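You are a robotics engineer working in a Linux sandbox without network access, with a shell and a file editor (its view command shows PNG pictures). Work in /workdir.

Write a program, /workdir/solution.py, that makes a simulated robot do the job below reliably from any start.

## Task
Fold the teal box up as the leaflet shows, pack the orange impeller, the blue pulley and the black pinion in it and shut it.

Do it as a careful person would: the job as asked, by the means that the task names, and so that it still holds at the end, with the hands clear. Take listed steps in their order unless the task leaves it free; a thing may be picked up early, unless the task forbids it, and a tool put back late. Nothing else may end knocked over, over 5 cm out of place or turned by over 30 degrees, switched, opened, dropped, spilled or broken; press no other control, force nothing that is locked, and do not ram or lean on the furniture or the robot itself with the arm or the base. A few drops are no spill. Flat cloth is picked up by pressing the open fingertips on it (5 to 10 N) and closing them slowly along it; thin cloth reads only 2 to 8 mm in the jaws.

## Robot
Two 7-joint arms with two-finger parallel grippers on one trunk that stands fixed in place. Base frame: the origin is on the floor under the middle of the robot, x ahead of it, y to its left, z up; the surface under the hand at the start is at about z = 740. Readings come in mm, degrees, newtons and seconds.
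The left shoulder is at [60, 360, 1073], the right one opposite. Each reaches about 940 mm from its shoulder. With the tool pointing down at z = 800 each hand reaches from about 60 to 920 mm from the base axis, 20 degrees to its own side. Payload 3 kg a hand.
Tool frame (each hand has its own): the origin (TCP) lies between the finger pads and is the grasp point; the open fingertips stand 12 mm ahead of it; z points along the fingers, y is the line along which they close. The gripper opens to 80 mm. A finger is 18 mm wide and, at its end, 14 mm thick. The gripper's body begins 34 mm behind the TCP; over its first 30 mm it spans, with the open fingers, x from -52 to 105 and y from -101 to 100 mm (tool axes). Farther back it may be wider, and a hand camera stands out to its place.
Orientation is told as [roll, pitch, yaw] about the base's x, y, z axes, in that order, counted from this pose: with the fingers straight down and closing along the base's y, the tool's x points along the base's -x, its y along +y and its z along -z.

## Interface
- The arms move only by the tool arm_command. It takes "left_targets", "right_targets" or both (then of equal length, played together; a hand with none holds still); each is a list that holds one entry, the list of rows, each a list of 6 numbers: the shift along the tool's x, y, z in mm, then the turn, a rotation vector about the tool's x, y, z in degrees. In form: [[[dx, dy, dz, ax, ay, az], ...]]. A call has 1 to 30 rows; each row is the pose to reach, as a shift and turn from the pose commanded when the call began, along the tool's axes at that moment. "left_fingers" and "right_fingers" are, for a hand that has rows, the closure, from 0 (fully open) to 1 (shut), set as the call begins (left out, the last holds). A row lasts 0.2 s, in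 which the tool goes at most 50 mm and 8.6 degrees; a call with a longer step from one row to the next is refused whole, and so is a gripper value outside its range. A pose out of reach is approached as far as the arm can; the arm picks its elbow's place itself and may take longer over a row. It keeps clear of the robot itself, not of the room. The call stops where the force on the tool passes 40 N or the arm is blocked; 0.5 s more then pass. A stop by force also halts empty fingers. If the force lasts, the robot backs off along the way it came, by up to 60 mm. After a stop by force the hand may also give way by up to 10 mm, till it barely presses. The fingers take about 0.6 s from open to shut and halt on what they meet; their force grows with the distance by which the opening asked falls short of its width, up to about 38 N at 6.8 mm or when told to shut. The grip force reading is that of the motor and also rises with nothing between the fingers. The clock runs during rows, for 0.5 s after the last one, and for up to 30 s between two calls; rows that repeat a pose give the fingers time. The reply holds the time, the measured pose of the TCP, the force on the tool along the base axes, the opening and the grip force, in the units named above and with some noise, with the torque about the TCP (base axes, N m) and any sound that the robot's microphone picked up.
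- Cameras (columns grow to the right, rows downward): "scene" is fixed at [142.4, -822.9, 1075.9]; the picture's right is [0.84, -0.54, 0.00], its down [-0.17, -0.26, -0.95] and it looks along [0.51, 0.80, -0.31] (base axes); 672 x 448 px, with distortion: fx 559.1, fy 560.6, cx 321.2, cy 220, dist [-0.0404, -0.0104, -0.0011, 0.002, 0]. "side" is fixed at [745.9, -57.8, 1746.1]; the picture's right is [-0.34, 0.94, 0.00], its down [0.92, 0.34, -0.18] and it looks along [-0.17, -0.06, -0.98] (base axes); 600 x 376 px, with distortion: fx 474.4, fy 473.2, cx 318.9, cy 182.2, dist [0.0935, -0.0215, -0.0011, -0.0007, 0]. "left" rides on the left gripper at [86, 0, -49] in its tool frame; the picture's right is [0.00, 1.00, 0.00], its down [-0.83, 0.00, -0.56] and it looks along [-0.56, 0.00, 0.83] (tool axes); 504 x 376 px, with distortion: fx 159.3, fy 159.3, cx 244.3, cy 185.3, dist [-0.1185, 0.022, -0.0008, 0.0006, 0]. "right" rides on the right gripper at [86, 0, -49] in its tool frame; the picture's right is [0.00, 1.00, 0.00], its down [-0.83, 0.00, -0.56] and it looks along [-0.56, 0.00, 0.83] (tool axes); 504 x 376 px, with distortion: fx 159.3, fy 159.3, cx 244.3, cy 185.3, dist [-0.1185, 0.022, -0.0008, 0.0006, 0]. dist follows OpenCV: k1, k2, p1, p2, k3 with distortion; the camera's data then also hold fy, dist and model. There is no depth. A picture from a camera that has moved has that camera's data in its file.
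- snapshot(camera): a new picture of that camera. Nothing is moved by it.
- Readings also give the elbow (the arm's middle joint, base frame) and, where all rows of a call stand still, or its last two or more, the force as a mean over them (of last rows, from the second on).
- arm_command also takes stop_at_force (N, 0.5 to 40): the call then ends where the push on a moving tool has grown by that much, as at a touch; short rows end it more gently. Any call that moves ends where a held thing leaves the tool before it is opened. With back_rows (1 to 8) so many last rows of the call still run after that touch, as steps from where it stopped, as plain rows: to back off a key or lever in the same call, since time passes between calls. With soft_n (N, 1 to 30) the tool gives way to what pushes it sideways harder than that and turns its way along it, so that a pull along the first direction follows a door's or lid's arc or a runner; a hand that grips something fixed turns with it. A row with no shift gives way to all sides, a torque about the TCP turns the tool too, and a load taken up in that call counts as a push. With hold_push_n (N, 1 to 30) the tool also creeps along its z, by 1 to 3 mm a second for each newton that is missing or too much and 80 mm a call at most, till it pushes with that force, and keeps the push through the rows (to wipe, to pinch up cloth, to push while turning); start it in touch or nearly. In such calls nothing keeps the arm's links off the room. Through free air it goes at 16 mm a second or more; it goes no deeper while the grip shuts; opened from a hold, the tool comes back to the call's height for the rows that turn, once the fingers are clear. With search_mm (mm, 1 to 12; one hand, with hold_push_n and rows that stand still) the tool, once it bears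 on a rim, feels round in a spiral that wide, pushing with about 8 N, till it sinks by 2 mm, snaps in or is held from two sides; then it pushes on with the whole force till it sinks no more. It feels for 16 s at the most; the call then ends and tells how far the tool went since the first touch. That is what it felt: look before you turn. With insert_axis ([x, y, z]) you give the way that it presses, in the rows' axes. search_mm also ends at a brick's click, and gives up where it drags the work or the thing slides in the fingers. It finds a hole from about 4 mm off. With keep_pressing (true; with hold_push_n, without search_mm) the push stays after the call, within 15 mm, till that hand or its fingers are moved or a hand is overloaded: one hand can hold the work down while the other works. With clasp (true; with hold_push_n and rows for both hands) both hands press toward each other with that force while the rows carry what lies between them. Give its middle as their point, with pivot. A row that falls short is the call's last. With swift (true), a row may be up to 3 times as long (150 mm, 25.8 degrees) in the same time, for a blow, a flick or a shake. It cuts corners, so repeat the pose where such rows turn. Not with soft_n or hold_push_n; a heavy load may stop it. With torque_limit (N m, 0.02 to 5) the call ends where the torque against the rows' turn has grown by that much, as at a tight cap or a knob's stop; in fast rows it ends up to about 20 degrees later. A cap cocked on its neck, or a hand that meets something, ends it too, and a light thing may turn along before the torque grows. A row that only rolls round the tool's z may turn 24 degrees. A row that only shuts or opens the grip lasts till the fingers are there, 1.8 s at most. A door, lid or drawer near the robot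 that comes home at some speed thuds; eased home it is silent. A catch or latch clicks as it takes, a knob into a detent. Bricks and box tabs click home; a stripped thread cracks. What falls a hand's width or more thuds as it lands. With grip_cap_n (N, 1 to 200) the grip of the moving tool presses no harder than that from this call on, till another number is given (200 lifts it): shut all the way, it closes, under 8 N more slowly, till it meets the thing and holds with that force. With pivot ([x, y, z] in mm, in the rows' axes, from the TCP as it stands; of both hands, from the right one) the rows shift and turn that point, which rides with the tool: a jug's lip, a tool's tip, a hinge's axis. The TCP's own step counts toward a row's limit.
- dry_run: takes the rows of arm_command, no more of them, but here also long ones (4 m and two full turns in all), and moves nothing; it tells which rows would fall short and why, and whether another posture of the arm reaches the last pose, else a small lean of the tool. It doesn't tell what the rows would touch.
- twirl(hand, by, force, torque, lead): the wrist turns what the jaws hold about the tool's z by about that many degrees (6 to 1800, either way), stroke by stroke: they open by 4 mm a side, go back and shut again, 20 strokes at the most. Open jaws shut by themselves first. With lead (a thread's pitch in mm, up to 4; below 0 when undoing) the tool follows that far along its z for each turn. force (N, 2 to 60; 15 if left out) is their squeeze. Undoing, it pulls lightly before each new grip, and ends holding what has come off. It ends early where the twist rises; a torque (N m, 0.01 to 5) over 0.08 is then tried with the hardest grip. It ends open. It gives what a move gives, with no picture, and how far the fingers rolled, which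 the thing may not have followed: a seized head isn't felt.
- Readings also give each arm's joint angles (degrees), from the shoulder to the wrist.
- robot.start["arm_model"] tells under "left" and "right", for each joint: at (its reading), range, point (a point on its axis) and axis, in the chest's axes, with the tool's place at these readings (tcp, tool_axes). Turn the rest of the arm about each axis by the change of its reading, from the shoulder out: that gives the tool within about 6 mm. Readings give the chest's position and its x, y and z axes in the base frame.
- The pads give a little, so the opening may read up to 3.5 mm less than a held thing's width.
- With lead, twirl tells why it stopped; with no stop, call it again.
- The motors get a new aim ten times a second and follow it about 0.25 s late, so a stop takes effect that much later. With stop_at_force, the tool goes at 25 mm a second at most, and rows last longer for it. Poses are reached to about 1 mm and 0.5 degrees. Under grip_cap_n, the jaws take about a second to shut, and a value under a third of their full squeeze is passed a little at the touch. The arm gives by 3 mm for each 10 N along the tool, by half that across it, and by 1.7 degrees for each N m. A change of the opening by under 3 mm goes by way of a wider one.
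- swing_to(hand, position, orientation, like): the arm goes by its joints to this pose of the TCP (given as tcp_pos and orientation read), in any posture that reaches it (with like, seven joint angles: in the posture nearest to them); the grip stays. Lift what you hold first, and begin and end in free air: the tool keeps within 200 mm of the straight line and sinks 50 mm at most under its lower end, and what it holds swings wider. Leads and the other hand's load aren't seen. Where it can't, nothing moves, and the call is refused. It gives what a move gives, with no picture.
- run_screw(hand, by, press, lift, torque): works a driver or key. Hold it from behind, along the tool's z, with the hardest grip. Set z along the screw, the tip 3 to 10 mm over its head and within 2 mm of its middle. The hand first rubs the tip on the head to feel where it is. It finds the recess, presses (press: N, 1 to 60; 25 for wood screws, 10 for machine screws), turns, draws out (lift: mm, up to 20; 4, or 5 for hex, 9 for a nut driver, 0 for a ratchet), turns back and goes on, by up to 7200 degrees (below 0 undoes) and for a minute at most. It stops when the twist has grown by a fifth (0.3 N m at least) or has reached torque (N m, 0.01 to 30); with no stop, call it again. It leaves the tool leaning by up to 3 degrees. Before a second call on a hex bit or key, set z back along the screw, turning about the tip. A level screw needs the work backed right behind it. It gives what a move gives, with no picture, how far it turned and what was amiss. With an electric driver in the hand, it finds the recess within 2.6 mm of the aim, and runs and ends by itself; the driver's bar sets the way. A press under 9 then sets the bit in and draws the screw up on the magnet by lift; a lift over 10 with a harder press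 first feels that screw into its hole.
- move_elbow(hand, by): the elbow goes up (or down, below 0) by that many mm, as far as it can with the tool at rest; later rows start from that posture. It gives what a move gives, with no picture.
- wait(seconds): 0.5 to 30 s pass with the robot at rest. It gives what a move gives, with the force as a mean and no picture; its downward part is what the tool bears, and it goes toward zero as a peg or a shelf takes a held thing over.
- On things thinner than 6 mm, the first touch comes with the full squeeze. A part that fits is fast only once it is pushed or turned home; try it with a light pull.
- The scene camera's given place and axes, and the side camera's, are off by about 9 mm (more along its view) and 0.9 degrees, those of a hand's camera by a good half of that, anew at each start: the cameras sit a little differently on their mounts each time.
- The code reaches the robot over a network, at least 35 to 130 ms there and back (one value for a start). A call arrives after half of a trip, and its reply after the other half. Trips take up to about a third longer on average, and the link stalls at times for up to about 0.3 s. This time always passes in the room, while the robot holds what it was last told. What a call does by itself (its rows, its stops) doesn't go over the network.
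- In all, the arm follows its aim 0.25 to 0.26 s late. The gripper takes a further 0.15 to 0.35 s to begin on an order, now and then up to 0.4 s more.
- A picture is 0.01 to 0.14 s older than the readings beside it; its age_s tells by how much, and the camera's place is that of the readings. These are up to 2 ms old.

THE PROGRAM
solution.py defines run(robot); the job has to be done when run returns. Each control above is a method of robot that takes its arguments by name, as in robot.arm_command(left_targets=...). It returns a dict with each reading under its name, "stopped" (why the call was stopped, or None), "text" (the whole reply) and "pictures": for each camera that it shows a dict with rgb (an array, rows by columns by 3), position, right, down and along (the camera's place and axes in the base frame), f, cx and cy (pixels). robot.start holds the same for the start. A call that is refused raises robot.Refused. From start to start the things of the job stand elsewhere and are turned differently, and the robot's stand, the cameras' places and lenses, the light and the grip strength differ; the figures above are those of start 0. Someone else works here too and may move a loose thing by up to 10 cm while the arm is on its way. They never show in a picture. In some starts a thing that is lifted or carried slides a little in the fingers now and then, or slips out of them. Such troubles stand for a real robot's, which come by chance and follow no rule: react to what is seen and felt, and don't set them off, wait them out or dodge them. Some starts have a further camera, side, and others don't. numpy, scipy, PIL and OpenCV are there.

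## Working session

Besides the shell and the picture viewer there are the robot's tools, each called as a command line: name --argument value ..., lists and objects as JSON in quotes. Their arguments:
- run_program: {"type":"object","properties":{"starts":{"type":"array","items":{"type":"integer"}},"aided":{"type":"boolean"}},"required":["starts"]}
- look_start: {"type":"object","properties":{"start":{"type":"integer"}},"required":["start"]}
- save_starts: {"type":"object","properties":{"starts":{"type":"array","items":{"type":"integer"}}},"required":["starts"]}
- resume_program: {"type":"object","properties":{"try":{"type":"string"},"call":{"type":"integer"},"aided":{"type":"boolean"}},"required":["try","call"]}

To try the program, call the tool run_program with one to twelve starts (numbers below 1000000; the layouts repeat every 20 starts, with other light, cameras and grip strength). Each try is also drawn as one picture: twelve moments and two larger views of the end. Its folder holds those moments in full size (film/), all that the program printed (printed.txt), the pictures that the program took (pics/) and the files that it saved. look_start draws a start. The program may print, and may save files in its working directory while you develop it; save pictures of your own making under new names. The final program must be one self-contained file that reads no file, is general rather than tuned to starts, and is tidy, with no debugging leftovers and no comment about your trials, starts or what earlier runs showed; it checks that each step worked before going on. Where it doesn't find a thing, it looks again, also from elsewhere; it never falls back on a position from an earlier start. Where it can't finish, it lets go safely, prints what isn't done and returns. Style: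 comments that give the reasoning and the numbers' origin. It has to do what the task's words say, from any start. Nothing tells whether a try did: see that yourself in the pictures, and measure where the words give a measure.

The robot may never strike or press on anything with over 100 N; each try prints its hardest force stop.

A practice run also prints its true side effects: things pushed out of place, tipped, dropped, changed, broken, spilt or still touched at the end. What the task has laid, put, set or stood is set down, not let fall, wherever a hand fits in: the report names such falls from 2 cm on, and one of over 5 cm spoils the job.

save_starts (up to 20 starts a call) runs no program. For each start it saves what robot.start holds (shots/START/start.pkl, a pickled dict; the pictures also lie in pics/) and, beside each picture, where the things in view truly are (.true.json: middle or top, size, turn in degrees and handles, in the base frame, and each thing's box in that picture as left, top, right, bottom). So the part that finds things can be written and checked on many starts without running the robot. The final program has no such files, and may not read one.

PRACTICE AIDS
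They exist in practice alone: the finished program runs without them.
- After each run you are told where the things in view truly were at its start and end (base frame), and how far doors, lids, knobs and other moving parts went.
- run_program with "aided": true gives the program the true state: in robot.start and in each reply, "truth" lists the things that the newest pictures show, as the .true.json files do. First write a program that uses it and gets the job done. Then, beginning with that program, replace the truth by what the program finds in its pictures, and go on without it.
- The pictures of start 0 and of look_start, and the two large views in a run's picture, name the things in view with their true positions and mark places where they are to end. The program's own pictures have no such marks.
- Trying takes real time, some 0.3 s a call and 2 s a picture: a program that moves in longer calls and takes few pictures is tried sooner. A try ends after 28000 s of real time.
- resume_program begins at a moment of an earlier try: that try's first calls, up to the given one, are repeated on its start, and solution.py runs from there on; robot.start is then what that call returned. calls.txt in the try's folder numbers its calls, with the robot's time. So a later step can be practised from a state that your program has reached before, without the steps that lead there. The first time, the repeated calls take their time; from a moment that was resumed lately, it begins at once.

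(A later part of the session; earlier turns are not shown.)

```bash
cd /workdir; cat src/e_job.py
```

```text
# ---------------------------------------------------------------- the job

# The TCP's height over a part's foot. In the box the gripper's body then just clears the walls; the
# pulley is taken higher, as its thin upper flange would wedge in the notch across the pads.
GRASP = {"impeller": 20.0, "pinion": 20.0, "pulley": 25.0}
OPENING = {name: diameter + 14 for name, diameter in PARTS.items()}
# The left wrist, 207 mm behind the TCP, gets 805 mm from its shoulder as seen from above.
SHOULDER, WRIST, REACH = vec(60, 360, TABLE), 207.0, 790.0
# The fingers of each part clear the walls and the parts before it; all clear the wings and flap.
SLOTS = {"impeller": Pose((-33, 15, CARD), upright(X)), "pinion": Pose((33, 15, CARD), upright(X)),
         "pulley": Pose((0, -38, CARD), upright(-Y))}
# For each stage: `room` must be free table, for the card and the grippers' bodies
# (the side toward the robot may overhang); no part may stand in `fingers`.
EDGES = [*BLANK, (-185, 185, -135, 135)]
TRAY = {"room": [(-250, 70, -150, 170), (-135, 70, -225, 350)], "fingers": [*EDGES, (-10, 30, -290, 0)]}
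LID = {"room": [(-185, 70, -100, 310), (-110, 70, 300, 480)],
       "fingers": [(-105, 105, -110, 150), (-45, 45, -235, 0), (-185, 185, 145, 300), (-75, 75, 300, 410)]}
WINGS = {**LID, "room": [*LID["room"], (-235, 0, -100, 310)]}


class Job(Bench):
    def __init__(self, robot):
        super().__init__(robot)
        self.parts, self.packed, self.made = {}, set(), set()
        self.free = self.taken = None

    # ------------------------------------------------------------ finding things

    def survey(self):
        """Find the blank, the cameras' errors, the parts and the free table."""
        views = [self.hands.view(hand) for hand in HANDS]
        state = find_blank(views, self.state)
        if state is None:
            self.hands.move({"left": [Pose((520, 60, TABLE + 330), DOWN)],
                             "right": [Pose((520, -330, TABLE + 330), DOWN)]})
            raise Fault("the blank isn't in sight")
        self.state = state
        # Two looks, a quarter turn apart, tell a camera's shift from the blank's.
        close = []
        for left, right in ((Pose((0, -170, 220), upright(-Y)), Pose((0, 230, 220), upright(Y))),
                            (Pose((0, -130, 130), upright(X)), Pose((0, 250, 130), upright(X)))):
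            frame = self.square_frame()
            self.hands.move({"left": [frame @ left] * 2, "right": [frame @ right] * 2})
            close += [self.hands.view(hand) for hand in HANDS]
        state, agreeing = fit(close, state, {**PLACE, **MOUNTS})
        if agreeing < 0.7 * sum(len(view.edges(state, 12)[0]) for view in close) or agreeing < 300:
            raise Fault("the pictures of the blank don't agree")
        self.state = state
        for name in PARTS:
            self.parts[name] = self.seek(name, views + close, box_pose(state) @ (-150 * Y), 400)
        self.free, self.taken = map_table(views + close, state, self.parts.values())
        self.park(*HANDS)

    def seek(self, name, views, near, within):
        """A part's place; if these views don't show it, the left hand looks from higher up."""
        place = find_part(views, self.state, name, near, within)
        for shift in ((0, 0), (-70, 90), (70, 90), (0, -90)):
            if place is not None:
                return place
            now, x, y = self.hands.aim["left"], *(near[:2] + shift)
            self.hands.move({"left": [now.at_height(max(now.p[2], TABLE + 200)),
                                      Pose((np.clip(x, 440, 600), y, TABLE + 250), DOWN)]})
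            place = find_part([self.hands.view("left")], self.state, name, near, max(within, 300))
        if place is None:
            raise Fault(f"the {name} isn't in sight")
        return place

    def best_place(self, stage):
        """Where the box should lie for a stage. The arms have most room round (520, -50)."""
        shape = cover(on_table(*GRID[100, 150, :2], 180), stage["room"])[:201, :301]
        blocked = 1 - overlap(self.free, shape)
        cost = 20000 * blocked + abs(GRID[..., 0] - 520) + abs(GRID[..., 1] + 50)
        return on_table(*GRID[best_cell(-cost)][:2], 180)

    # ------------------------------------------------------------ making room

    def swept(self, goal):
        """The cells that the blank and the fingers at its edges cross on its way to a goal."""
        now = vec(self.state["x"], self.state["y"], self.state["yaw"] % 360)
        zone = LID["fingers"] if "front wall" in self.made else EDGES
        return np.any([cover(on_table(*place), zone) for place in np.linspace(now, (*goal.p[:2], 180), 9)],
                      axis=0)

    def make_room(self, stage):
        """Look, set aside the parts that are in a stage's way, and draw the box to its place."""
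        self.park(*HANDS)
        self.look()
        goal = self.best_place(stage)
        needed = self.swept(goal) | cover(goal, stage["fingers"])
        for name in sorted(set(PARTS) - self.packed):
            seen = find_part(self.views, self.state, name, self.parts[name], 150)
            self.parts[name] = self.parts[name] if seen is None else seen
        for name in sorted(set(PARTS) - self.packed, key=lambda part: -self.parts[part][1]):
            if (needed & (distance_to(self.parts[name]) < 32)).any():
                self.set_aside(name, self.pick(name), needed)
        if self.standing():
            self.draw_to(goal)

    def spare_spot(self, name, needed):
        """The nearest spot that stays free, where the left hand reaches well and its fingers fit."""
        for stage in (WINGS, LID):
            needed = needed | cover(self.best_place(stage), stage["fingers"])
        slack = np.min([distance_from(needed) - 32, distance_from(~self.free) - 30,
                        distance_from(self.taken) - 62, distance_to(SHOULDER) - 340,
                        765 - distance_to(SHOULDER), GRID[..., 1] - self.state["y"] + 90,
                        *(distance_to(self.parts[other]) - 64 for other in PARTS if other != name)], axis=0)
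        cell = best_cell(30 * np.minimum(slack, 12) - distance_to(self.parts[name]))
        if slack[cell] < 0:
            raise Fault(f"there is no room to set the {name} aside")
        return GRID[cell]

    def set_aside(self, name, grasp, needed):
        """Carry the part in the hand to a spare spot; turned only about the upright, it stays level."""
        spot = self.spare_spot(name, needed)
        self.carry(name, self.grasp_at(name, spot, [grasp.R]))
        self.park("left")

    def draw_to(self, goal):
        """Slide the box by a standing wall: the front if it is made, else a side."""
        for _ in range(3):
            off = goal.inverse() @ box_pose(self.state)
            if np.linalg.norm(off.p) < 15 and abs(off.R[1, 0]) < sin(4):
                return
            if "front wall" in self.made:
                grasps, thickness = [("left", Pose((0, -83.2, 38), upright(X)))], 3 * CARD
            else:
                grasps, thickness = [(hand, side_pose(self.standing()[0], 50 * OUTWARD[hand] + 36 * Z,
                                                      upright(OUTWARD[hand]))) for hand in HANDS], CARD
            here = box_pose(self.state).inverse()
            parked = {hand: [here @ self.hands.aim[hand]] for hand in HANDS}
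            hand, grasp = grasps[self.stance(*({**parked, hand: [grasp, here @ goal @ grasp]}
                                               for hand, grasp in grasps))]
            self.hover(hand, grasp, gap=56)
            self.look()
            self.lower(hand, grasp)
            self.pinch(hand, grasp, thickness)
            self.look()
            # Lifted by 1 mm, the card slides lightly; it is turned slowly for its length.
            held, start = self.aim(hand), vec(self.state["x"], self.state["y"], self.state["yaw"] % 360)
            way = [on_table(*place) @ held + Z for place in np.linspace(start, (*goal.p[:2], 180), 16)]
            self.hands.move({hand: [*way, goal @ held]}, step=15)
            self.state.update(x=goal.p[0], y=goal.p[1], yaw=180.0)
            self.let_go(hand, 56)
            self.park(hand)
            self.look()
        raise Fault("the box doesn't follow the hand")

    # ------------------------------------------------------------ handling parts

    def obstacles(self, but):
        """Points on what stands up: the box's panels and the other parts."""
        points = [rim.mean(axis=0) + share * (rim - rim.mean(axis=0))
                  for rim in np.split(rims(self.state, [Z])[0], RIM_ENDS) for share in (1, 0.6, 0.2)]
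        points += [GRID[distance_to(place) < 27] + 27 * Z for name, place in self.parts.items() if name != but]
        points = np.vstack(points)
        return points[points[:, 2] > TABLE + 6]

    def grasp_at(self, name, place, attitudes):
        """The parts are round, so the hand is turned to where it meets least. Of the attitudes it
        takes the first, unless another is needed to reach."""
        points, tall = self.obstacles(name), GRID[self.taken]
        on_card = cover(box_pose(self.state), BLANK)[cell_of(place)]
        place = place + (GRASP[name] + CARD * (on_card and "front wall" not in self.made)) * Z

        def cost(pose):
            x, y, _ = ((tall - pose.p) @ pose.R).T
            under_body = ((abs(x) < 42) & (abs(y) < 112)) | ((-64 < x) & (x < 115) & (abs(y) < 45))
            stretch = np.linalg.norm((pose @ (-WRIST * Z) - SHOULDER)[:2]) - REACH
            return (max(0, clear_height(pose, points, OPENING[name], GRASP[name]) + 5 - place[2])
                    + under_body.sum() + 10 * max(0, stretch) - 0.1 * np.trace(attitudes[0].T @ pose.R))

        turned = [[Pose(place, turn(Z, yaw) @ R) for yaw in range(-180, 180, 15)] for R in attitudes]
        return min(((cost(pose) + 10 * rank, pose) for rank, poses in enumerate(turned) for pose in poses
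                    if pose.R[0, 0] < 0.1), key=lambda rated: rated[0])[1]

    def pick(self, name):
        """Grasp a part, after a look from right above it has shown it where it was thought."""
        for _ in range(4):
            grasp = self.grasp_at(name, self.parts[name], [upright(-X, lean) for lean in (0, 10, 20)])
            now = self.hands.aim["left"]
            self.hands.move({"left": [now.at_height(max(now.p[2], TABLE + 90)), *[grasp + 65 * Z] * 2]},
                            gap=OPENING[name])
            self.hands.settle("left")
            thought = self.parts[name]
            self.parts[name] = self.seek(name, [self.hands.view("left")], thought, 150)
            shift = self.parts[name] - thought
            if np.linalg.norm(shift) < 8 and self.hands.aim["left"].p[2] < TABLE + 100:
                self.lower("left", box_pose(self.state).inverse() @ (grasp + shift))
                self.move("left", *[self.aim("left")] * 9, gap=0, grip_cap_n=18)
                self.check_held(name)
                return grasp + shift
        raise Fault(f"the {name} doesn't stay in its place")

    def check_held(self, name):
        # The pads sink between teeth and vanes, so the opening may read well under the diameter.
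        if not PARTS[name] - 10 < self.hands.gap("left") < PARTS[name] + 3:
            raise Fault(f"the {name} isn't in the hand")

    def carry(self, name, goal):
        """Carry the part no higher than the way asks, and set it down."""
        way, points = self.hands.rows("left", [goal], 15), self.obstacles(name)
        way = [self.hands.aim["left"], *way]
        # The margin of 12 mm is for a part that has slid down in the fingers.
        need = 12 + maximum_filter1d([max(TABLE + GRASP[name], clear_height(pose, points, PARTS[name], GRASP[name]))
                                      for pose in way], 3)
        # It rises once and sinks once.
        heights = np.minimum(np.maximum.accumulate(need), np.maximum.accumulate(need[::-1])[::-1])
        self.hands.move({"left": [way[0].at_height(heights[0])] * 2}, carrying=True)
        self.check_held(name)
        self.hands.move({"left": [pose.at_height(z) for pose, z in zip(way, heights)]}, step=20, carrying=True)
        self.parts[name] = self.hands.aim["left"].at_height(TABLE).p
        self.check_held(name)
        self.hands.move({"left": [goal + -2 * Z]}, step=3, stop_at_force=3, carrying=True)
        self.check_held(name)
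        if self.hands.pose("left").p[2] > goal.p[2] + 12:
            raise Fault(f"something is under the {name}")
        self.let_go("left", PARTS[name] + 10)

    # ------------------------------------------------------------ folding

    def peel(self, crease):
        """No finger gets under flat card. Its tip, pushed into the cut edge, lifts that by friction;
        the edge then stays up far enough to get a finger behind it."""
        hand = crease.lifter
        self.lower(hand, crease.beside(5))
        self.hands.settle(hand)
        felt = self.move(hand, crease.beside(-4), step=2, stop_at_force=2)
        level = felt * (self.aim(hand).p - crease.beside(0).p) * Z
        # Card that overhangs the table would buckle downward, so there the finger comes in rising.
        if felt or self.free[cell_of(box_pose(self.state) @ crease.on_edge(0, 26).p)]:
            self.move(hand, crease.beside(0.4) + level)
        # The two wrists give 0.5 mm for each newton, and about 10 N are needed.
        self.move(hand, *[crease.on_edge(0, 6) + level] * 3, step=2)
        self.move(hand, *(crease.on_edge(angle, 6 + angle / 12) + level for angle in range(4, 49, 4)))
        self.leave(hand, 35 * crease.out)
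        self.look(**{crease.name: 20})

    def fold_panel(self, least, *creases):
        """Fold a panel well past its mark: card springs back to about half of its deepest fold."""
        crease = creases[self.stance(*(crease.plan() for crease in creases))]
        name, hand = crease.name, crease.lifter
        self.hover(crease.holder, crease.hold, gap=76)
        self.hover(hand, crease.beside(0), gap=0)
        self.check_unmoved()
        self.hold_down(crease.holder, crease.hold, 29)
        self.check_unmoved()
        for _ in range(3):
            if self.state[name] < 8:
                self.peel(crease)
        if self.state[name] < 8:
            raise Fault(f"the {name} didn't come up")
        first = self.state[name]
        depth = min(9, crease.length * sin(first) - CARD / 2)
        self.lower(hand, crease.behind(first, -12, depth))
        # The finger leads the arc at first, so that the edge doesn't slip over its tip.
        arc = [crease.behind(angle, np.interp(angle, (40, 90), (4.5, 0)), depth)
               for angle in (first, first, *np.arange(first, crease.over, 8), *[crease.over] * 4)]
        self.move(hand, *arc, step=8)
        self.move(hand, *(crease.behind(angle, 0, depth) for angle in np.arange(crease.over, 75, -10)),
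                  crease.behind(75, -10, depth))
        self.state[name] = crease.over / 2
        self.park(hand)
        self.release(crease.holder, 70)
        self.park(crease.holder)
        # Folded so far, a side has bent its ears back against the flat walls.
        ears = {ear: -15 for ear, panel in PANELS.items() if panel.parent == name}
        self.look(**{name: crease.over / 2}, **ears)
        if self.state[name] < least:
            raise Fault(f"the {name} doesn't stand")

    def standing(self):
        return [side for side in SIDES if self.state[f"{side} side"] > 65]

    def fold_side(self, count):
        """Fold sides till so many stand. The first is the one that the arms get at best."""
        self.make_room(TRAY)
        if len(self.standing()) < count:
            sides = [side for side in SIDES if side not in self.standing()]
            if len(sides) == 2 and (self.taken & cover(box_pose(self.state), [(-260, 0, -180, 180)])).any():
                sides = ["near"]
            # The holder leans back, so that the near side passes under its camera.
            self.fold_panel(65, *(Crease(f"{side} side", 160, holder,
                                         by_tips(upright(X, -7), vec(15 if side == "near" else 25, 0, CARD)
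                                                 + 70 * OUTWARD[holder]),
                                         -68 * OUTWARD[holder], upright(-OUTWARD[holder]))
                                  for side in sides for holder in HANDS))

    def hold_side(self, hand, side, worker_poses, gap):
        """Pinch a side near the hand's own end, while the other hand waits over its first pose."""
        worker = HANDS[hand == "left"]
        grasp = side_pose(side, (55 if hand == "left" else 62) * OUTWARD[hand] + 36 * Z,
                          upright(OUTWARD[hand], 18))
        self.stance({hand: [grasp], worker: worker_poses})
        outward = 5 * PANELS[f"{side} side"].out
        self.hover(hand, grasp + outward, gap=50)
        self.hover(worker, worker_poses[0], gap=gap)
        self.check_unmoved()
        self.lower(hand, grasp + outward)
        self.pinch(hand, grasp, CARD)
        self.state[f"{side} side"] = 88.0
        self.check_unmoved()

    def fold_ear(self, side, end):
        """One finger sweeps the ear round its crease, till it lies along the side's inside."""
        self.make_room(TRAY)
        holder, hand = HANDS if end == "back" else HANDS[::-1]
        name, rest, R = f"{side} {end} ear", self.state[f"{side} side"], upright(OUTWARD[hand], 17)

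        def pose(outward, beyond):
            """The inner finger, from the ear's crease; the TCP of the 34 mm open hand is 24 further."""
            return side_pose(side, (outward + 24) * X + (83.2 + beyond) * OUTWARD[hand] + 23 * Z - TIP * R[:, 2], R)

        way = [pose(42, 34), pose(-5, 38), pose(-25, 30), pose(-33, 12), pose(-33, -34), pose(-31.5, -34)]
        self.hold_side(holder, side, [way[0], way[-1]], 34)
        self.lower(hand, way[0])
        self.move(hand, *way[1:], step=12)
        # A back ear is squeezed flat and then rests square. A front ear is left springy, so that
        # it leans on the front wall and leaves room for the inner wall.
        if end == "back" and not 5 < self.grip(hand, 0) < 12:
            raise Fault(f"the {name} isn't between the fingers")
        self.move(hand, *[way[-1]] * 4, pose(-33, 24), gap=34, step=15)
        self.park(hand)
        self.let_go(holder, 40)
        self.park(holder)
        self.look(**{name: 93 if end == "back" else 77, f"{side} side": rest})
        if self.state[name] < 55:
            raise Fault(f"the {name} doesn't stay in")

    def fold_front(self):
        """Raise the front, roll its inner wall over the ears, and press the tabs home."""
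        self.make_room(TRAY)

        def finger(y, z):
            """The left hand, 50 mm open, by its inner finger's back; the other ends outside the wall."""
            return by_edge(upright(X), vec(10, y, z), Y, 50)

        def astride(y, z):
            return by_tips(upright(X), vec(10, y, z))

        self.hold_side("right", "near", [finger(-204, 2), finger(-42, 20)], 50)
        # With the blank tipped up, the finger gets a hold low on the edge, which then stays on it.
        held = self.aim("right")
        self.move("right", held + 18 * Z, step=6)
        self.lower("left", finger(-204, 2))
        self.push("left", Y, 6)
        self.move("right", *[held] * 6, step=6)
        self.push("right", -Z, 14)
        self.hands.settle("left")
        self.move("left", *(finger(-86.5 - 101 * cos(angle), 101 * sin(angle) - np.interp(angle, (6, 69), (8.5, 10.5)))
                            for angle in range(10, 91, 8)), step=15)
        self.look(front_wall=78, wall_top=21, inner_wall=9)
        if self.state["front wall"] < 50:
            raise Fault("the front didn't come up")
        self.hands.settle("left")
        self.move("left", *(finger(-86.5 + 40 * sin(angle), 55 + 38 * cos(angle)) for angle in range(15, 91, 15)),
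                  finger(-42, 55), step=10)
        for _ in range(3):
            # The inner wall may have pushed an ear ahead of it; rocking it lets the ear slip back.
            self.move("left", *[finger(-42, 52), finger(-42, 52), finger(-42, 66), finger(-42, 66)] * 6, step=5)
            if not self.move("left", finger(-42, 20), step=4, stop_at_force=15):
                break
            self.move("left", finger(-42, 66), step=7)
        else:
            raise Fault("the inner wall doesn't go down")
        self.state.update({"front wall": 90.0, "wall top": 80.0, "inner wall": 99.0, "near side": 89.0,
                           "far side": 89.0, "near front ear": 90.0, "far front ear": 90.0})
        self.hands.clicks = 0
        for _ in range(5):
            self.move("left", *[astride(-76.2, 13)] * 6, gap=24, step=4)
            self.move("left", *[astride(-83.2, 13)] * 9, gap=0, step=2)
            if self.hands.gap("left") < 4 * CARD:
                # The gripper's body presses the wall's top down between lightly shut fingers.
                self.grip("left", 0, grip_cap_n=6)
                self.move("left", astride(-83.2, -3), step=2, stop_at_force=25)
            if self.hands.clicks >= 2:
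                break
            # For the last 17 degrees the tabs rub on the floor, and may stall the squeeze. That tilts
            # the wall's top up; let back off the floor, they pass over it the next time.
            self.move("left", *[astride(-80, 16)] * 8, gap=42, step=4, grip_cap_n=200)
        self.let_go("left", 30)
        self.park("left")
        self.let_go("right", 40)
        self.park("right")
        self.look(front_wall=90)
        if self.hands.clicks < 2 or self.state["front wall"] < 80:
            raise Fault("the tabs aren't home")
        self.state["front wall"] = 90.0
        self.made.add("front wall")

    def fold_lid_panel(self, name):
        """The lid has no catch: it is the far wing and the flap that hold it, by rubbing on the
        walls. So they are left springy; the near wing, which no finger will guide, is set square."""
        self.make_room(LID if name == "flap" else WINGS)
        on_lid = by_tips(upright(-Y, 10), vec(0, 175, CARD))
        least, crease = {
            "near wing": (85, Crease(name, 178, "right", by_tips(upright(Y, 15), vec(0, 299, CARD)),
                                     203 * Y, upright(-Y))),
            "far wing": (35, Crease(name, 92, "left", on_lid, 266 * Y, upright(Y), upright(Y, 10))),
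            "flap": (70, Crease(name, 152, "left", on_lid, 0 * Y, upright(X), upright(Y, 10))),
        }[name]
        self.fold_panel(least, crease)

    def raise_lid(self):
        """Swing the back wall and the lid up by the near wing; they stay a finger's room off the table."""
        self.make_room(LID)
        hold = by_tips(upright(-Y, 45), vec(0, -79, 53))
        grasp = Pose((75.5, 250, 33), turn(Y, -3) @ upright(Y, 20))

        def swung(angle):
            return about(PANELS["back wall"].hinge, X, angle) @ grasp

        self.stance({"left": [hold], "right": [grasp, swung(66)]})
        self.hover("left", hold, gap=80)
        self.hover("right", grasp, gap=30)
        self.check_unmoved()
        self.hold_down("left", hold, 22)
        self.check_unmoved()
        self.lower("right", grasp)
        self.pinch("right", grasp, CARD)
        self.move("right", *map(swung, (*range(6, 67, 6), *range(60, 19, -5))), step=25)
        self.grip("right", 30)
        self.leave("right", -60 * swung(20).R[:, 2])
        self.state["back wall"] = 16.0
        self.release("left", 30)
        self.park(*HANDS)
        self.look(back_wall=16, lid=0)
        if self.state["back wall"] < 10:
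            raise Fault("the lid doesn't stay up")

    # ------------------------------------------------------------ packing and shutting

    def in_box(self, place):
        return abs((box_pose(self.state).inverse() @ place)[:2]).max() < 64

    def pack(self, name):
        self.park(*HANDS)
        self.look()
        self.hands.set_elbow("left", 15)
        grasp = self.pick(name)
        if grasp.R[2, 2] > -cos(4):
            # A leaning hand doesn't fit into the box, so a far part is fetched nearer first.
            self.set_aside(name, grasp, cover(box_pose(self.state), LID["fingers"]))
            self.pick(name)
        self.carry(name, box_pose(self.state) @ SLOTS[name] + GRASP[name] * Z)
        self.move("left", *[Pose((-60, 0, 130), upright(X))] * 2)
        self.parts[name] = self.seek(name, [self.hands.view("left")], self.parts[name], 150)
        if not self.in_box(self.parts[name]):
            raise Fault(f"the {name} isn't in the box")
        self.packed.add(name)

    def shut(self):
        self.park(*HANDS)
        self.look(back_wall=self.state["back wall"], lid=self.state["lid"])
        hold = by_tips(upright(-Y, 50), vec(0, -79, 53))
        wall, lid = self.state["back wall"], self.state["lid"]
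        first = lid_pose(wall, lid, 147, 35, aside=10)
        self.stance({"left": [hold], "right": [first, lid_pose(90, 24, 128, 35), lid_pose(90, 58, 128, 18, 92),
                                               lid_pose(90, 79, 95, 15, 92, aside=20, roll=0)]})
        self.hover("left", hold, gap=80)
        self.check_unmoved()
        self.hold_down("left", hold, 26)
        self.check_unmoved()
        self.move("right", (first + 45 * Y).at_height(self.aim("right").p[2]), first + 45 * Y, first + 4 * Y, gap=76)
        self.move("right", *(lid_pose(angle, lid, 147, 35, aside=10) for angle in np.linspace(wall, 90, 8)),
                  *(lid_pose(90, angle, reach, 35, aside=10) for angle, reach in ((10, 140), (18, 132), (24, 128))),
                  step=25)
        # The outer finger folds the far wing in along its arc, and holds it so till it is inside.
        self.move("right", *(lid_pose(90, 24, 128, 35, wing, clear)
                             for wing, clear in ((45, 0), (55, 4), (65, 6), (75, 6), (85, 6), (92, 6), (92, 6))), step=4)
        self.move("right", *(lid_pose(90, angle, 128, 47 - angle / 2, 92, np.interp(angle, (24, 35), (6, 1)))
                             for angle in (30, 35, 40, 45, 52, 58, 58)), step=6)

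        def press(angle, reach):
            return lid_pose(90, angle, reach, 15, 92, aside=20, roll=0)

        self.move("right", lid_pose(90, 58, 128, 18, 92, aside=12), press(60, 115), step=10)
        self.state.update({"back wall": 90.0, "lid": 60.0, "far wing": 90.0})
        self.release("left", 3)

        def tuck(y, z):
            return by_tips(upright(-Y, 45), vec(0, y, z))

        self.move("left", tuck(-110, 68), gap=0)
        self.move("right", press(66, 105), press(71, 95), press(71, 95), step=10)
        self.state["lid"] = 71.0
        self.look(lid=71)
        self.move("left", *[tuck(-78, 68)] * 3, step=5)
        self.move("right", press(76, 95), press(79, 95), press(79, 95), step=10)
        self.move("left", tuck(-130, 72))
        self.move("right", press(85, 100), press(91, 105), press(91, 105), step=5)
        self.state.update({"lid": 90.0, "flap": 90.0})
        self.leave("right", 60 * Z)
        self.park(*HANDS)
        # From the side, the lid's far edge shows against the table.
        self.move("left", *[Pose((0, -30, 150), upright(X))] * 2)
        self.look(back_wall=90, lid=90, flap=90, near_wing=90, far_wing=90)
        if self.state["back wall"] + self.state["lid"] < 176:
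            raise Fault("the lid doesn't stay shut")

    # ------------------------------------------------------------ when a step fails

    def withdraw(self):
        """Set down what is held, open, and back away along the fingers."""
        for hand in HANDS:
            self.hands.settle(hand)
            pose = self.hands.aim[hand]
            if self.hands.gap(hand) > 30 and self.hands.reading[f"{hand}_grasp_force"] > 10:
                self.hands.move({hand: [pose.at_height(TABLE + 18)]}, step=3, stop_at_force=3)
            self.grip(hand, min(80, self.hands.gap(hand) + 20), grip_cap_n=200)
            if pose.p[2] < TABLE + 150:
                self.leave(hand, -60 * self.aim(hand).R[:, 2])

    def recover(self):
        """Take stock from the ends: any crease may have changed, and the box may lie elsewhere."""
        if self.free is not None:
            self.park(*HANDS)
            self.look(**{name: self.state[name] for name, panel in PANELS.items() if panel.parent})

    def steps(self):
        return [
            ("find the blank and the parts", self.survey),
            ("fold a side", partial(self.fold_side, 1)),
            ("fold the other side", partial(self.fold_side, 2)),
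            *((f"fold the {side} {end} ear", partial(self.fold_ear, side, end))
              for end in ("back", "front") for side in SIDES),
            ("fold the front", self.fold_front),
            *((f"fold the {name}", partial(self.fold_lid_panel, name)) for name in ("near wing", "far wing", "flap")),
            ("raise the lid", self.raise_lid),
            *((f"pack the {name}", partial(self.pack, name)) for name in SLOTS),
            ("shut the lid", self.shut),
        ]

    def attempt(self, words, step):
        for retry in range(4):
            try:
                if retry:
                    self.recover()
                step()
                return True
            except (Fault, self.hands.robot.Refused) as fault:
                print(f"Trying to {words}: {fault}")
                with suppress(Fault, self.hands.robot.Refused):
                    self.withdraw()
        return False


def run(robot):
    job = Job(robot)
    steps = job.steps()
    while steps and job.attempt(*steps[0]):
        steps.pop(0)
    print("Not done: " + ", ".join(words for words, _ in steps) if steps else "The box is packed and shut.")
```

```bash
cd /workdir; cat src/d_work.py src/c_arm.py
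```

```text
# ---------------------------------------------------------------- working on the box

PARK = {"left": Pose((0, -200, 170), upright(-Y)), "right": Pose((0, 260, 170), upright(Y))}


class Bench:
    """Looks and moves in the box's frame."""

    def __init__(self, robot):
        self.hands = Hands(robot)
        self.state = dict.fromkeys([*PANELS, *MOUNTS, *PLACE], 0.0)
        self.swivels = dict.fromkeys(HANDS, 0)
        self.views = []

    def look(self, **expected):
        """Fit the box's place, and the creases named, starting from their expected angles."""
        expected = {name.replace("_", " "): angle for name, angle in expected.items()}
        views = [self.hands.view(hand) for hand in HANDS]
        guess, free = {**self.state, **expected}, {**PLACE, **dict.fromkeys(expected, 15.0)}
        for view in views:
            # Right beside the card, a millimetre's error would cost more pixels than all the rest.
            view.weight = min(1, np.linalg.norm(rims(guess, [Z])[0] - view.given.p, axis=1).min() / 80) ** 2
        state, agreeing = min((fit(views, first, free) for first in (guess, search(views, guess, free))),
                              key=lambda found: misfit(views, found[0], guess))
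        if agreeing < 30:
            raise Fault("the box doesn't look as it should")
        moved = np.linalg.norm(box_pose(state).p - box_pose(self.state).p)
        self.state, self.views = state, views
        return moved

    def aim(self, hand):
        return box_pose(self.state).inverse() @ self.hands.aim[hand]

    def move(self, hand, *poses, **options):
        box = box_pose(self.state)
        return self.hands.move({hand: [box @ pose for pose in poses]}, **options)

    def grip(self, hand, gap, **options):
        """Set the opening; the jaws need up to 0.75 s to begin and 0.6 s to get there."""
        self.move(hand, *[self.aim(hand)] * 6, gap=gap, **options)
        return self.hands.gap(hand)

    def push(self, hand, way, force, *poses):
        """Push one way with a steady force, at rest or through the poses, and keep on pushing."""
        self.move(hand, *(poses or [self.aim(hand)] * 9), hold_push_n=force, keep_pressing=True,
                  insert_axis=list(way @ self.aim(hand).R))

    def leave(self, hand, shift):
        """Step off a contact into free air."""
        self.hands.settle(hand)
        self.move(hand, *[self.aim(hand) + shift] * 2, roughly=True)
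        self.hands.settle(hand)

    def let_go(self, hand, gap):
        self.grip(hand, gap, grip_cap_n=200)
        self.leave(hand, 60 * Z)

    def hover(self, hand, pose, gap):
        """Go over a pose, with the fingertips well above the 54 mm walls."""
        self.move(hand, pose.at_height(140), gap=gap, roughly=True)
        self.hands.settle(hand)
        # On the way the robot has let the elbow drift. Swinging it back may dip the tool by 50 mm.
        self.hands.set_elbow(hand, self.swivels[hand])
        self.move(hand, pose.at_height(90))
        self.hands.settle(hand)

    def lower(self, hand, pose):
        """Go straight down to a pose that should be free, feeling for what may be in the way."""
        self.move(hand, pose.at_height(self.aim(hand).p[2]))
        if self.move(hand, pose, step=5, stop_at_force=7):
            raise Fault(f"something is in the {hand} hand's way")

    def hold_down(self, hand, pose, force):
        """Press the fingertips on the card, which they touch at this pose."""
        self.lower(hand, pose + 9 * Z)
        if not self.move(hand, pose + -5 * Z, step=3, stop_at_force=3):
            raise Fault("the card isn't under the fingers")
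        # Built up in one go, the push would overshoot toward the 40 N at which the robot stops.
        self.push(hand, -Z, 0.7 * force)
        self.push(hand, -Z, force)

    def release(self, hand, height):
        """End a hold. The push is eased first, as a quick start adds a sideways jerk to it."""
        self.push(hand, -Z, 5)
        self.leave(hand, height * Z)

    def pinch(self, hand, pose, thickness):
        """Shut the fingers on a standing wall."""
        self.move(hand, *[pose] * 6, gap=0)
        if not thickness - 2.5 < self.hands.gap(hand) < thickness + 4:
            raise Fault("the wall isn't between the fingers")

    def square_frame(self):
        """Like the box's frame, but square to the robot and where both arms have room."""
        return on_table(np.clip(self.state["x"], 460, 540), self.state["y"], 180)

    def park(self, *hands):
        """Lift each hand to its own end, from where its camera sees the whole box."""
        clear = max(rims(self.state, [Z])[0][:, 2].max() + 45, TABLE + 90)
        for hand in hands:
            if self.hands.aim[hand].p[2] < clear:
                self.hands.move({hand: [self.hands.aim[hand].at_height(clear)]}, roughly=True)
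        goals = {hand: self.square_frame() @ PARK[hand] for hand in hands}
        self.hands.move({hand: [goal.at_height(max(goal.p[2], clear))] for hand, goal in goals.items()})
        for hand in hands:
            self.hands.settle(hand)

    def stance(self, *plans):
        """Of several plans {hand: poses}, take the roomiest, and set the elbows for it."""
        box = box_pose(self.state)
        rated = [self.hands.best_elbows([(box @ left, box @ right)
                                         for left, right in product(plan["left"], plan["right"])])
                 for plan in plans]
        room, *swivels = max(rated)
        if room == -np.inf:
            raise Fault("the box lies out of the hands' reach")
        self.swivels = dict(zip(HANDS, swivels))
        for hand, swivel in self.swivels.items():
            self.hands.set_elbow(hand, swivel)
        return rated.index(max(rated))

    def check_unmoved(self):
        if self.look() > 15:
            raise Fault("the box has been moved")


class Crease:
    """How one flat panel is folded over: one hand holds the blank down, the other's shut fingers
    lift the panel's edge at a spot along the crease."""

    def __init__(self, name, over, holder, hold, spot, peel, fold=None):
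        self.name, self.over, self.holder, self.hold = name, over, holder, hold
        self.lifter = HANDS[holder == "left"]
        panel = PANELS[name]
        self.out, self.axis, self.length = panel.out, panel.axis, panel.length
        self.hinge = panel.hinge + spot
        # Tilted by 2 degrees, the fingertip meets the table with its leading edge only.
        self.peel = turn(panel.axis, 2) @ peel
        self.fold = self.peel if fold is None else turn(panel.axis, 2) @ fold

    def beside(self, z):
        """The finger 6 mm off the flat panel's edge."""
        point = self.hinge * (1, 1, 0) + self.out * (self.length + 6) + z * Z
        return by_edge(self.peel, point, -self.out)

    def on_edge(self, angle, bite):
        """The fingertip low on the cut edge, and pushed `bite` inward."""
        point = self.hinge + turn(self.axis, angle) @ (self.length * self.out - 1.1 * Z) - bite * self.out
        return by_edge(self.peel, point, -self.out)

    def behind(self, angle, lead=0.0, depth=9.0):
        """The finger behind the panel, its tip `depth` below the edge, and `lead` further in."""
        radius, drop = (self.length, depth) if angle <= 90 else (self.length - depth, 0)
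        point = (self.hinge + self.out * (radius * cos(angle) + CARD / 2 * sin(angle) - lead)
                 + Z * (radius * sin(angle) - CARD / 2 * cos(angle) - drop))
        return by_edge(self.fold, point, -self.out)

    def plan(self):
        return {self.holder: [self.hold], self.lifter: [self.beside(0), self.behind(self.over)]}


def side_pose(side, point, R):
    """A pose by a side wall held at 88 degrees; point is (outward, Y, up from the crease)."""
    panel = PANELS[f"{side} side"]
    return Pose(panel.hinge, turn(panel.axis, -2)) @ Pose(point * (panel.out + Y + Z), R)


def lid_pose(wall, lid, reach, tilt, wing=45.0, clear=0.0, aside=0.0, roll=None):
    """The right hand, 76 mm open, behind the lid, for these angles of back wall and lid.

    One fingertip is on the lid's back, `reach` from its crease (`clear` off it), the other on the
    far wing, 36 mm from its crease (`aside` off it); the hand is rolled to touch both. The fingers
    lean back from the upright by `tilt`. Under a lid that is still low, they bear its front edge.
    """
    along, back = vec(0, cos(wall + lid), sin(wall + lid)), vec(0, sin(wall + lid), -cos(wall + lid))
    if roll is None:
        roll = np.degrees(np.arcsin((36 * sin(wing) + CARD / 2 * (1 - cos(wing)) + clear) / 76))
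    closing, behind = -cos(roll) * X - sin(roll) * back, -sin(roll) * X + cos(roll) * back
    slope = wall + lid - 90 + tilt
    z, x = -cos(slope) * along - sin(slope) * behind, -sin(slope) * along + cos(slope) * behind
    crease = PANELS["back wall"].hinge + PANELS["back wall"].length * vec(0, cos(wall), sin(wall))
    foot = (crease + (CARD / 2 + clear) * back
            - X * (77.1 + 36 * cos(wing) + CARD / 2 * sin(wing) + aside - 76 * cos(roll)))
    tip = foot + reach * along if slope >= 0 else foot + 163 * along + (163 - reach) * z
    return by_tips(np.c_[x, np.cross(z, x), z], tip + 38 * closing + np.interp(slope, (0, 60), (8, 5)) * x)


def clear_height(pose, points, gap, foot):
    """The least height of the TCP at which the hand, with a part in it, clears the points."""
    x, y, z = ((points - pose.p) @ pose.R).T
    underside = np.select([np.hypot(x, y) < 34, (abs(x) < 16) & (abs(y) < gap / 2 + 28),
                           (-58 < x) & (x < 111) & (abs(y) < 107)], [-foot, -TIP, 34], np.inf)
    return pose.p[2] - (z + underside).min()

# ---------------------------------------------------------------- arms

DOWN = np.diag([-1.0, 1.0, -1.0])   # the tool's axes at orientation [0, 0, 0]
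TIP = 12.4                          # fingertips ahead of the TCP
FINGER = 14.0                       # a fingertip's thickness
OUTWARD = {"left": -Y, "right": Y}  # each hand's own end of the box


def upright(camera, lean=0.0):
    """Fingers down, the hand's camera toward `camera`, and the hand leaning that way."""
    across = np.cross(-Z, camera)
    return turn(-across, lean) @ np.c_[camera, across, -Z]


def by_tips(R, point):
    """The pose that has the middle of the fingertips at a point."""
    return Pose(point - TIP * R[:, 2], R)


def by_edge(R, point, facing, gap=0.0):
    """The pose that has a fingertip's outer edge, the one that looks along `facing`, at a point."""
    x, y, _ = facing @ R
    # Across the closing line the tips are chamfered, and reach 8 mm.
    edge = vec(0, np.sign(y) * (gap / 2 + FINGER), TIP) if abs(y) > 0.7 else vec(8 * np.sign(x), 0, TIP)
    return Pose(point - R @ edge, R)


class Arm:
    """An arm's kinematics, to choose where the elbow goes when the hands work close together."""

    def __init__(self, start, hand):
        model = start["arm_model"][hand]
        chest = Pose(start["chest position"], vec(*start["chest axes"]).T)
        self.sign = 1 if hand == "left" else -1
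        self.zero, self.limits = vec(*model["at"]), vec(*model["range"]).T
        self.points, self.axes = chest @ model["point"], vec(*model["axis"]) @ chest.R.T
        self.tool = chest @ Pose(model["tcp"], vec(*model["tool_axes"]).T)

    def forward(self, joints):
        """The tool's pose, and a point on each joint's axis and its direction."""
        moved, points, axes = Pose(), [], []
        for point, axis, angle in zip(self.points, self.axes, joints - self.zero):
            points.append(moved @ point)
            axes.append(moved.R @ axis)
            moved = moved @ about(point, axis, angle)
        return moved @ self.tool, vec(*points), vec(*axes)

    def swivel(self, points):
        """How far the elbow is swung outward from its highest place."""
        line, elbow = points[4] - points[0], points[3] - points[0]
        line /= np.linalg.norm(line)
        up = Z - line * line[2]
        return np.degrees(np.arctan2(self.sign * np.cross(up, line) @ elbow, up @ elbow))

    def inverse(self, pose, swivel):
        """Joint angles for a pose, by damped Newton steps from a bent arm; None if out of reach."""
        def error(joints):
            tool, points, _ = self.forward(joints)
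            return np.r_[(pose.p - tool.p) / 5, np.degrees(cv2.Rodrigues(pose.R @ tool.R.T)[0][:, 0]),
                         swivel - self.swivel(points)]

        dx, dy, _ = pose.p - self.points[0]
        heading = np.degrees(np.arctan2(-self.sign * dy, dx))
        twist = np.degrees(np.arctan2(self.sign * pose.R[1, 0], -pose.R[0, 0]))
        joints = vec(heading - swivel, 35, 1.3 * swivel, 120, -1.3 * swivel, 25,
                     (heading - twist + 225) % 360 - 225)
        for _ in range(20):
            now = error(joints)
            if abs(now).max() < 0.2:
                return joints
            slope = vec(*((now - error(joints + 0.01 * d)) / 0.01 for d in np.eye(7))).T
            step = np.linalg.solve(slope.T @ slope + 1e-3 * np.eye(7), slope.T @ now)
            joints = np.clip(joints + step * min(1, 20 / abs(step).max()), *self.limits)
        return None

    def hull(self, joints):
        """Balls (x, y, z, radius) that cover the shoulder, the arm's middle and the wrist."""
        tool, points, axes = self.forward(joints)
        shoulder, elbow, wrist = points[0], points[3], points[4]
        fore = axes[4] * np.sign(axes[4] @ (wrist - elbow))
        inner, along = -self.sign * axes[5], tool.R[:, 2]
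        flange = tool.p - 210 * along
        parts = ([(shoulder - 300 * Z, shoulder, 70), (shoulder - 70 * axes[1], shoulder + 70 * axes[1], 62)],
                 [(shoulder, points[2], 60), (elbow - 55 * axes[3], elbow + 55 * axes[3], 60),
                  (wrist - 380 * fore, wrist - 200 * fore, 58)],
                 [(wrist - 190 * fore + 65 * inner, wrist + 88 * inner, 45), (wrist + 40 * inner, flange, 52),
                  (flange - 35 * along, flange + 70 * along, 48)])
        return [np.vstack([np.linspace([*a, r], [*b, r], 6) for a, b, r in part]) for part in parts]


def gap_between(a, b):
    return (np.linalg.norm(a[:, None, :3] - b[:, :3], axis=2) - a[:, None, 3] - b[:, 3]).min()


class Hands:
    """Moves in the base frame. Rows count from the commanded pose, so that is kept in `aim`."""

    def __init__(self, robot):
        self.robot, self.reading = robot, robot.start
        self.arms = {hand: Arm(robot.start, hand) for hand in HANDS}
        self.gains = {hand: colour_gains(robot.start["pictures"][hand]) for hand in HANDS}
        self.aim = {hand: self.pose(hand) for hand in HANDS}
        self.clicks = 0

    def pose(self, hand):
        R = Rotation.from_euler("xyz", self.reading[f"{hand}_orientation"], degrees=True)
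        return Pose(self.reading[f"{hand}_tcp_pos"], R.as_matrix() @ DOWN)

    def gap(self, hand):
        return self.reading[f"{hand}_finger_gap"]

    def view(self, hand):
        return View(hand, self.robot.snapshot(camera=hand)["pictures"][hand], self.gains[hand])

    def settle(self, hand):
        """In free air the hand is where it was told to be, so the reading renews the aim."""
        self.aim[hand] = self.pose(hand)

    def rows(self, hand, poses, step):
        """Straight lines through the poses, in rows of at most `step` mm and 8 degrees."""
        rows = [self.aim[hand]]
        for pose in poses:
            last = rows[-1]
            swing = cv2.Rodrigues(last.R.T @ pose.R)[0][:, 0]
            length = max(np.linalg.norm(pose.p - last.p) / step, np.degrees(np.linalg.norm(swing)) / 8)
            rows += [Pose(last.p + t * (pose.p - last.p), last.R @ cv2.Rodrigues(t * swing)[0])
                     for t in np.linspace(0, 1, int(length) + 2)[1:]]
        return rows[1:]

    def move(self, paths, gap=None, step=35, roughly=False, carrying=False, **options):
        """Play {hand: poses}. True if a touch that was asked for ended it; other stops are faults.

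        A move to get clear may go `roughly`: near its own shoulder a hand can't rise far.
        When `carrying`, the move ends where the load is lost.
        """
        paths = {hand: self.rows(hand, poses, step) for hand, poses in paths.items()}
        count = max(map(len, paths.values()))
        paths = {hand: rows + rows[-1:] * (count - len(rows)) for hand, rows in paths.items()}
        done = 0
        while done < count:
            order = dict(options)
            for hand, rows in paths.items():
                relative = [self.aim[hand].inverse() @ row for row in rows[done:done + 30]]
                order[f"{hand}_targets"] = [[[*row.p, *np.degrees(cv2.Rodrigues(row.R)[0][:, 0])]
                                             for row in relative]]
                if gap is not None:
                    order[f"{hand}_fingers"] = 1 - gap / 80
            self.reading = self.robot.arm_command(**order)
            self.clicks += str(self.reading.get("heard")).count("click")
            stop, short = self.reading["stopped"], "out of reach" in self.reading["text"]
            for hand, rows in paths.items():
                adrift = stop or short or "hold_push_n" in options
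                self.aim[hand] = self.pose(hand) if adrift else rows[done:done + 30][-1]
            lost = stop and "left the tool" in stop
            if short and roughly or lost and carrying:
                break
            if short:
                raise Fault("a pose is out of reach")
            if lost:
                # Card that springs out of the fingers counts as that too; callers read the gap.
                done += max(1, int(stop.split("row ")[1].split()[0]) - 1)
            elif stop and "was asked" in stop:
                return True
            elif stop:
                raise Fault(stop)
            else:
                done += 30
        return False

    def best_elbows(self, pairs):
        """The room between the arms, and the elbow swivels that give it, for (left, right) poses."""
        hulls = {}
        for (i, hand), swivel in product(enumerate(HANDS), (0, 15, 30, 45)):
            joints = [self.arms[hand].inverse(pair[i], swivel) for pair in pairs]
            if all(q is not None for q in joints):
                hulls[hand, swivel] = [self.arms[hand].hull(q) for q in joints]
        best = (-np.inf, 0, 0)
        for left, right in product((0, 15, 30, 45), repeat=2):
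            if ("left", left) in hulls and ("right", right) in hulls:
                # The robot lets a wrist come no nearer to its own shoulder than 70 mm in this hull.
                room = min(min(gap_between(np.vstack(a), np.vstack(b)), gap_between(a[0], a[2]) - 60,
                               gap_between(b[0], b[2]) - 60)
                           for a, b in zip(hulls["left", left], hulls["right", right]))
                best = max(best, (min(room, 60) - 0.05 * (left + right), left, right))
        return best

    def set_elbow(self, hand, swivel):
        """Swing the elbow while the tool stays; later rows keep that posture."""
        arm, pose = self.arms[hand], self.pose(hand)
        if abs(arm.swivel(arm.forward(vec(*self.reading[f"{hand}_joint angles"]))[1]) - swivel) < 8:
            return
        joints = arm.inverse(pose, swivel)
        if joints is not None:
            try:
                self.reading = self.robot.swing_to(hand=hand, position=list(pose.p), like=list(joints),
                                                   orientation=self.reading[f"{hand}_orientation"])
            except self.robot.Refused:
                return
            self.settle(hand)
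```

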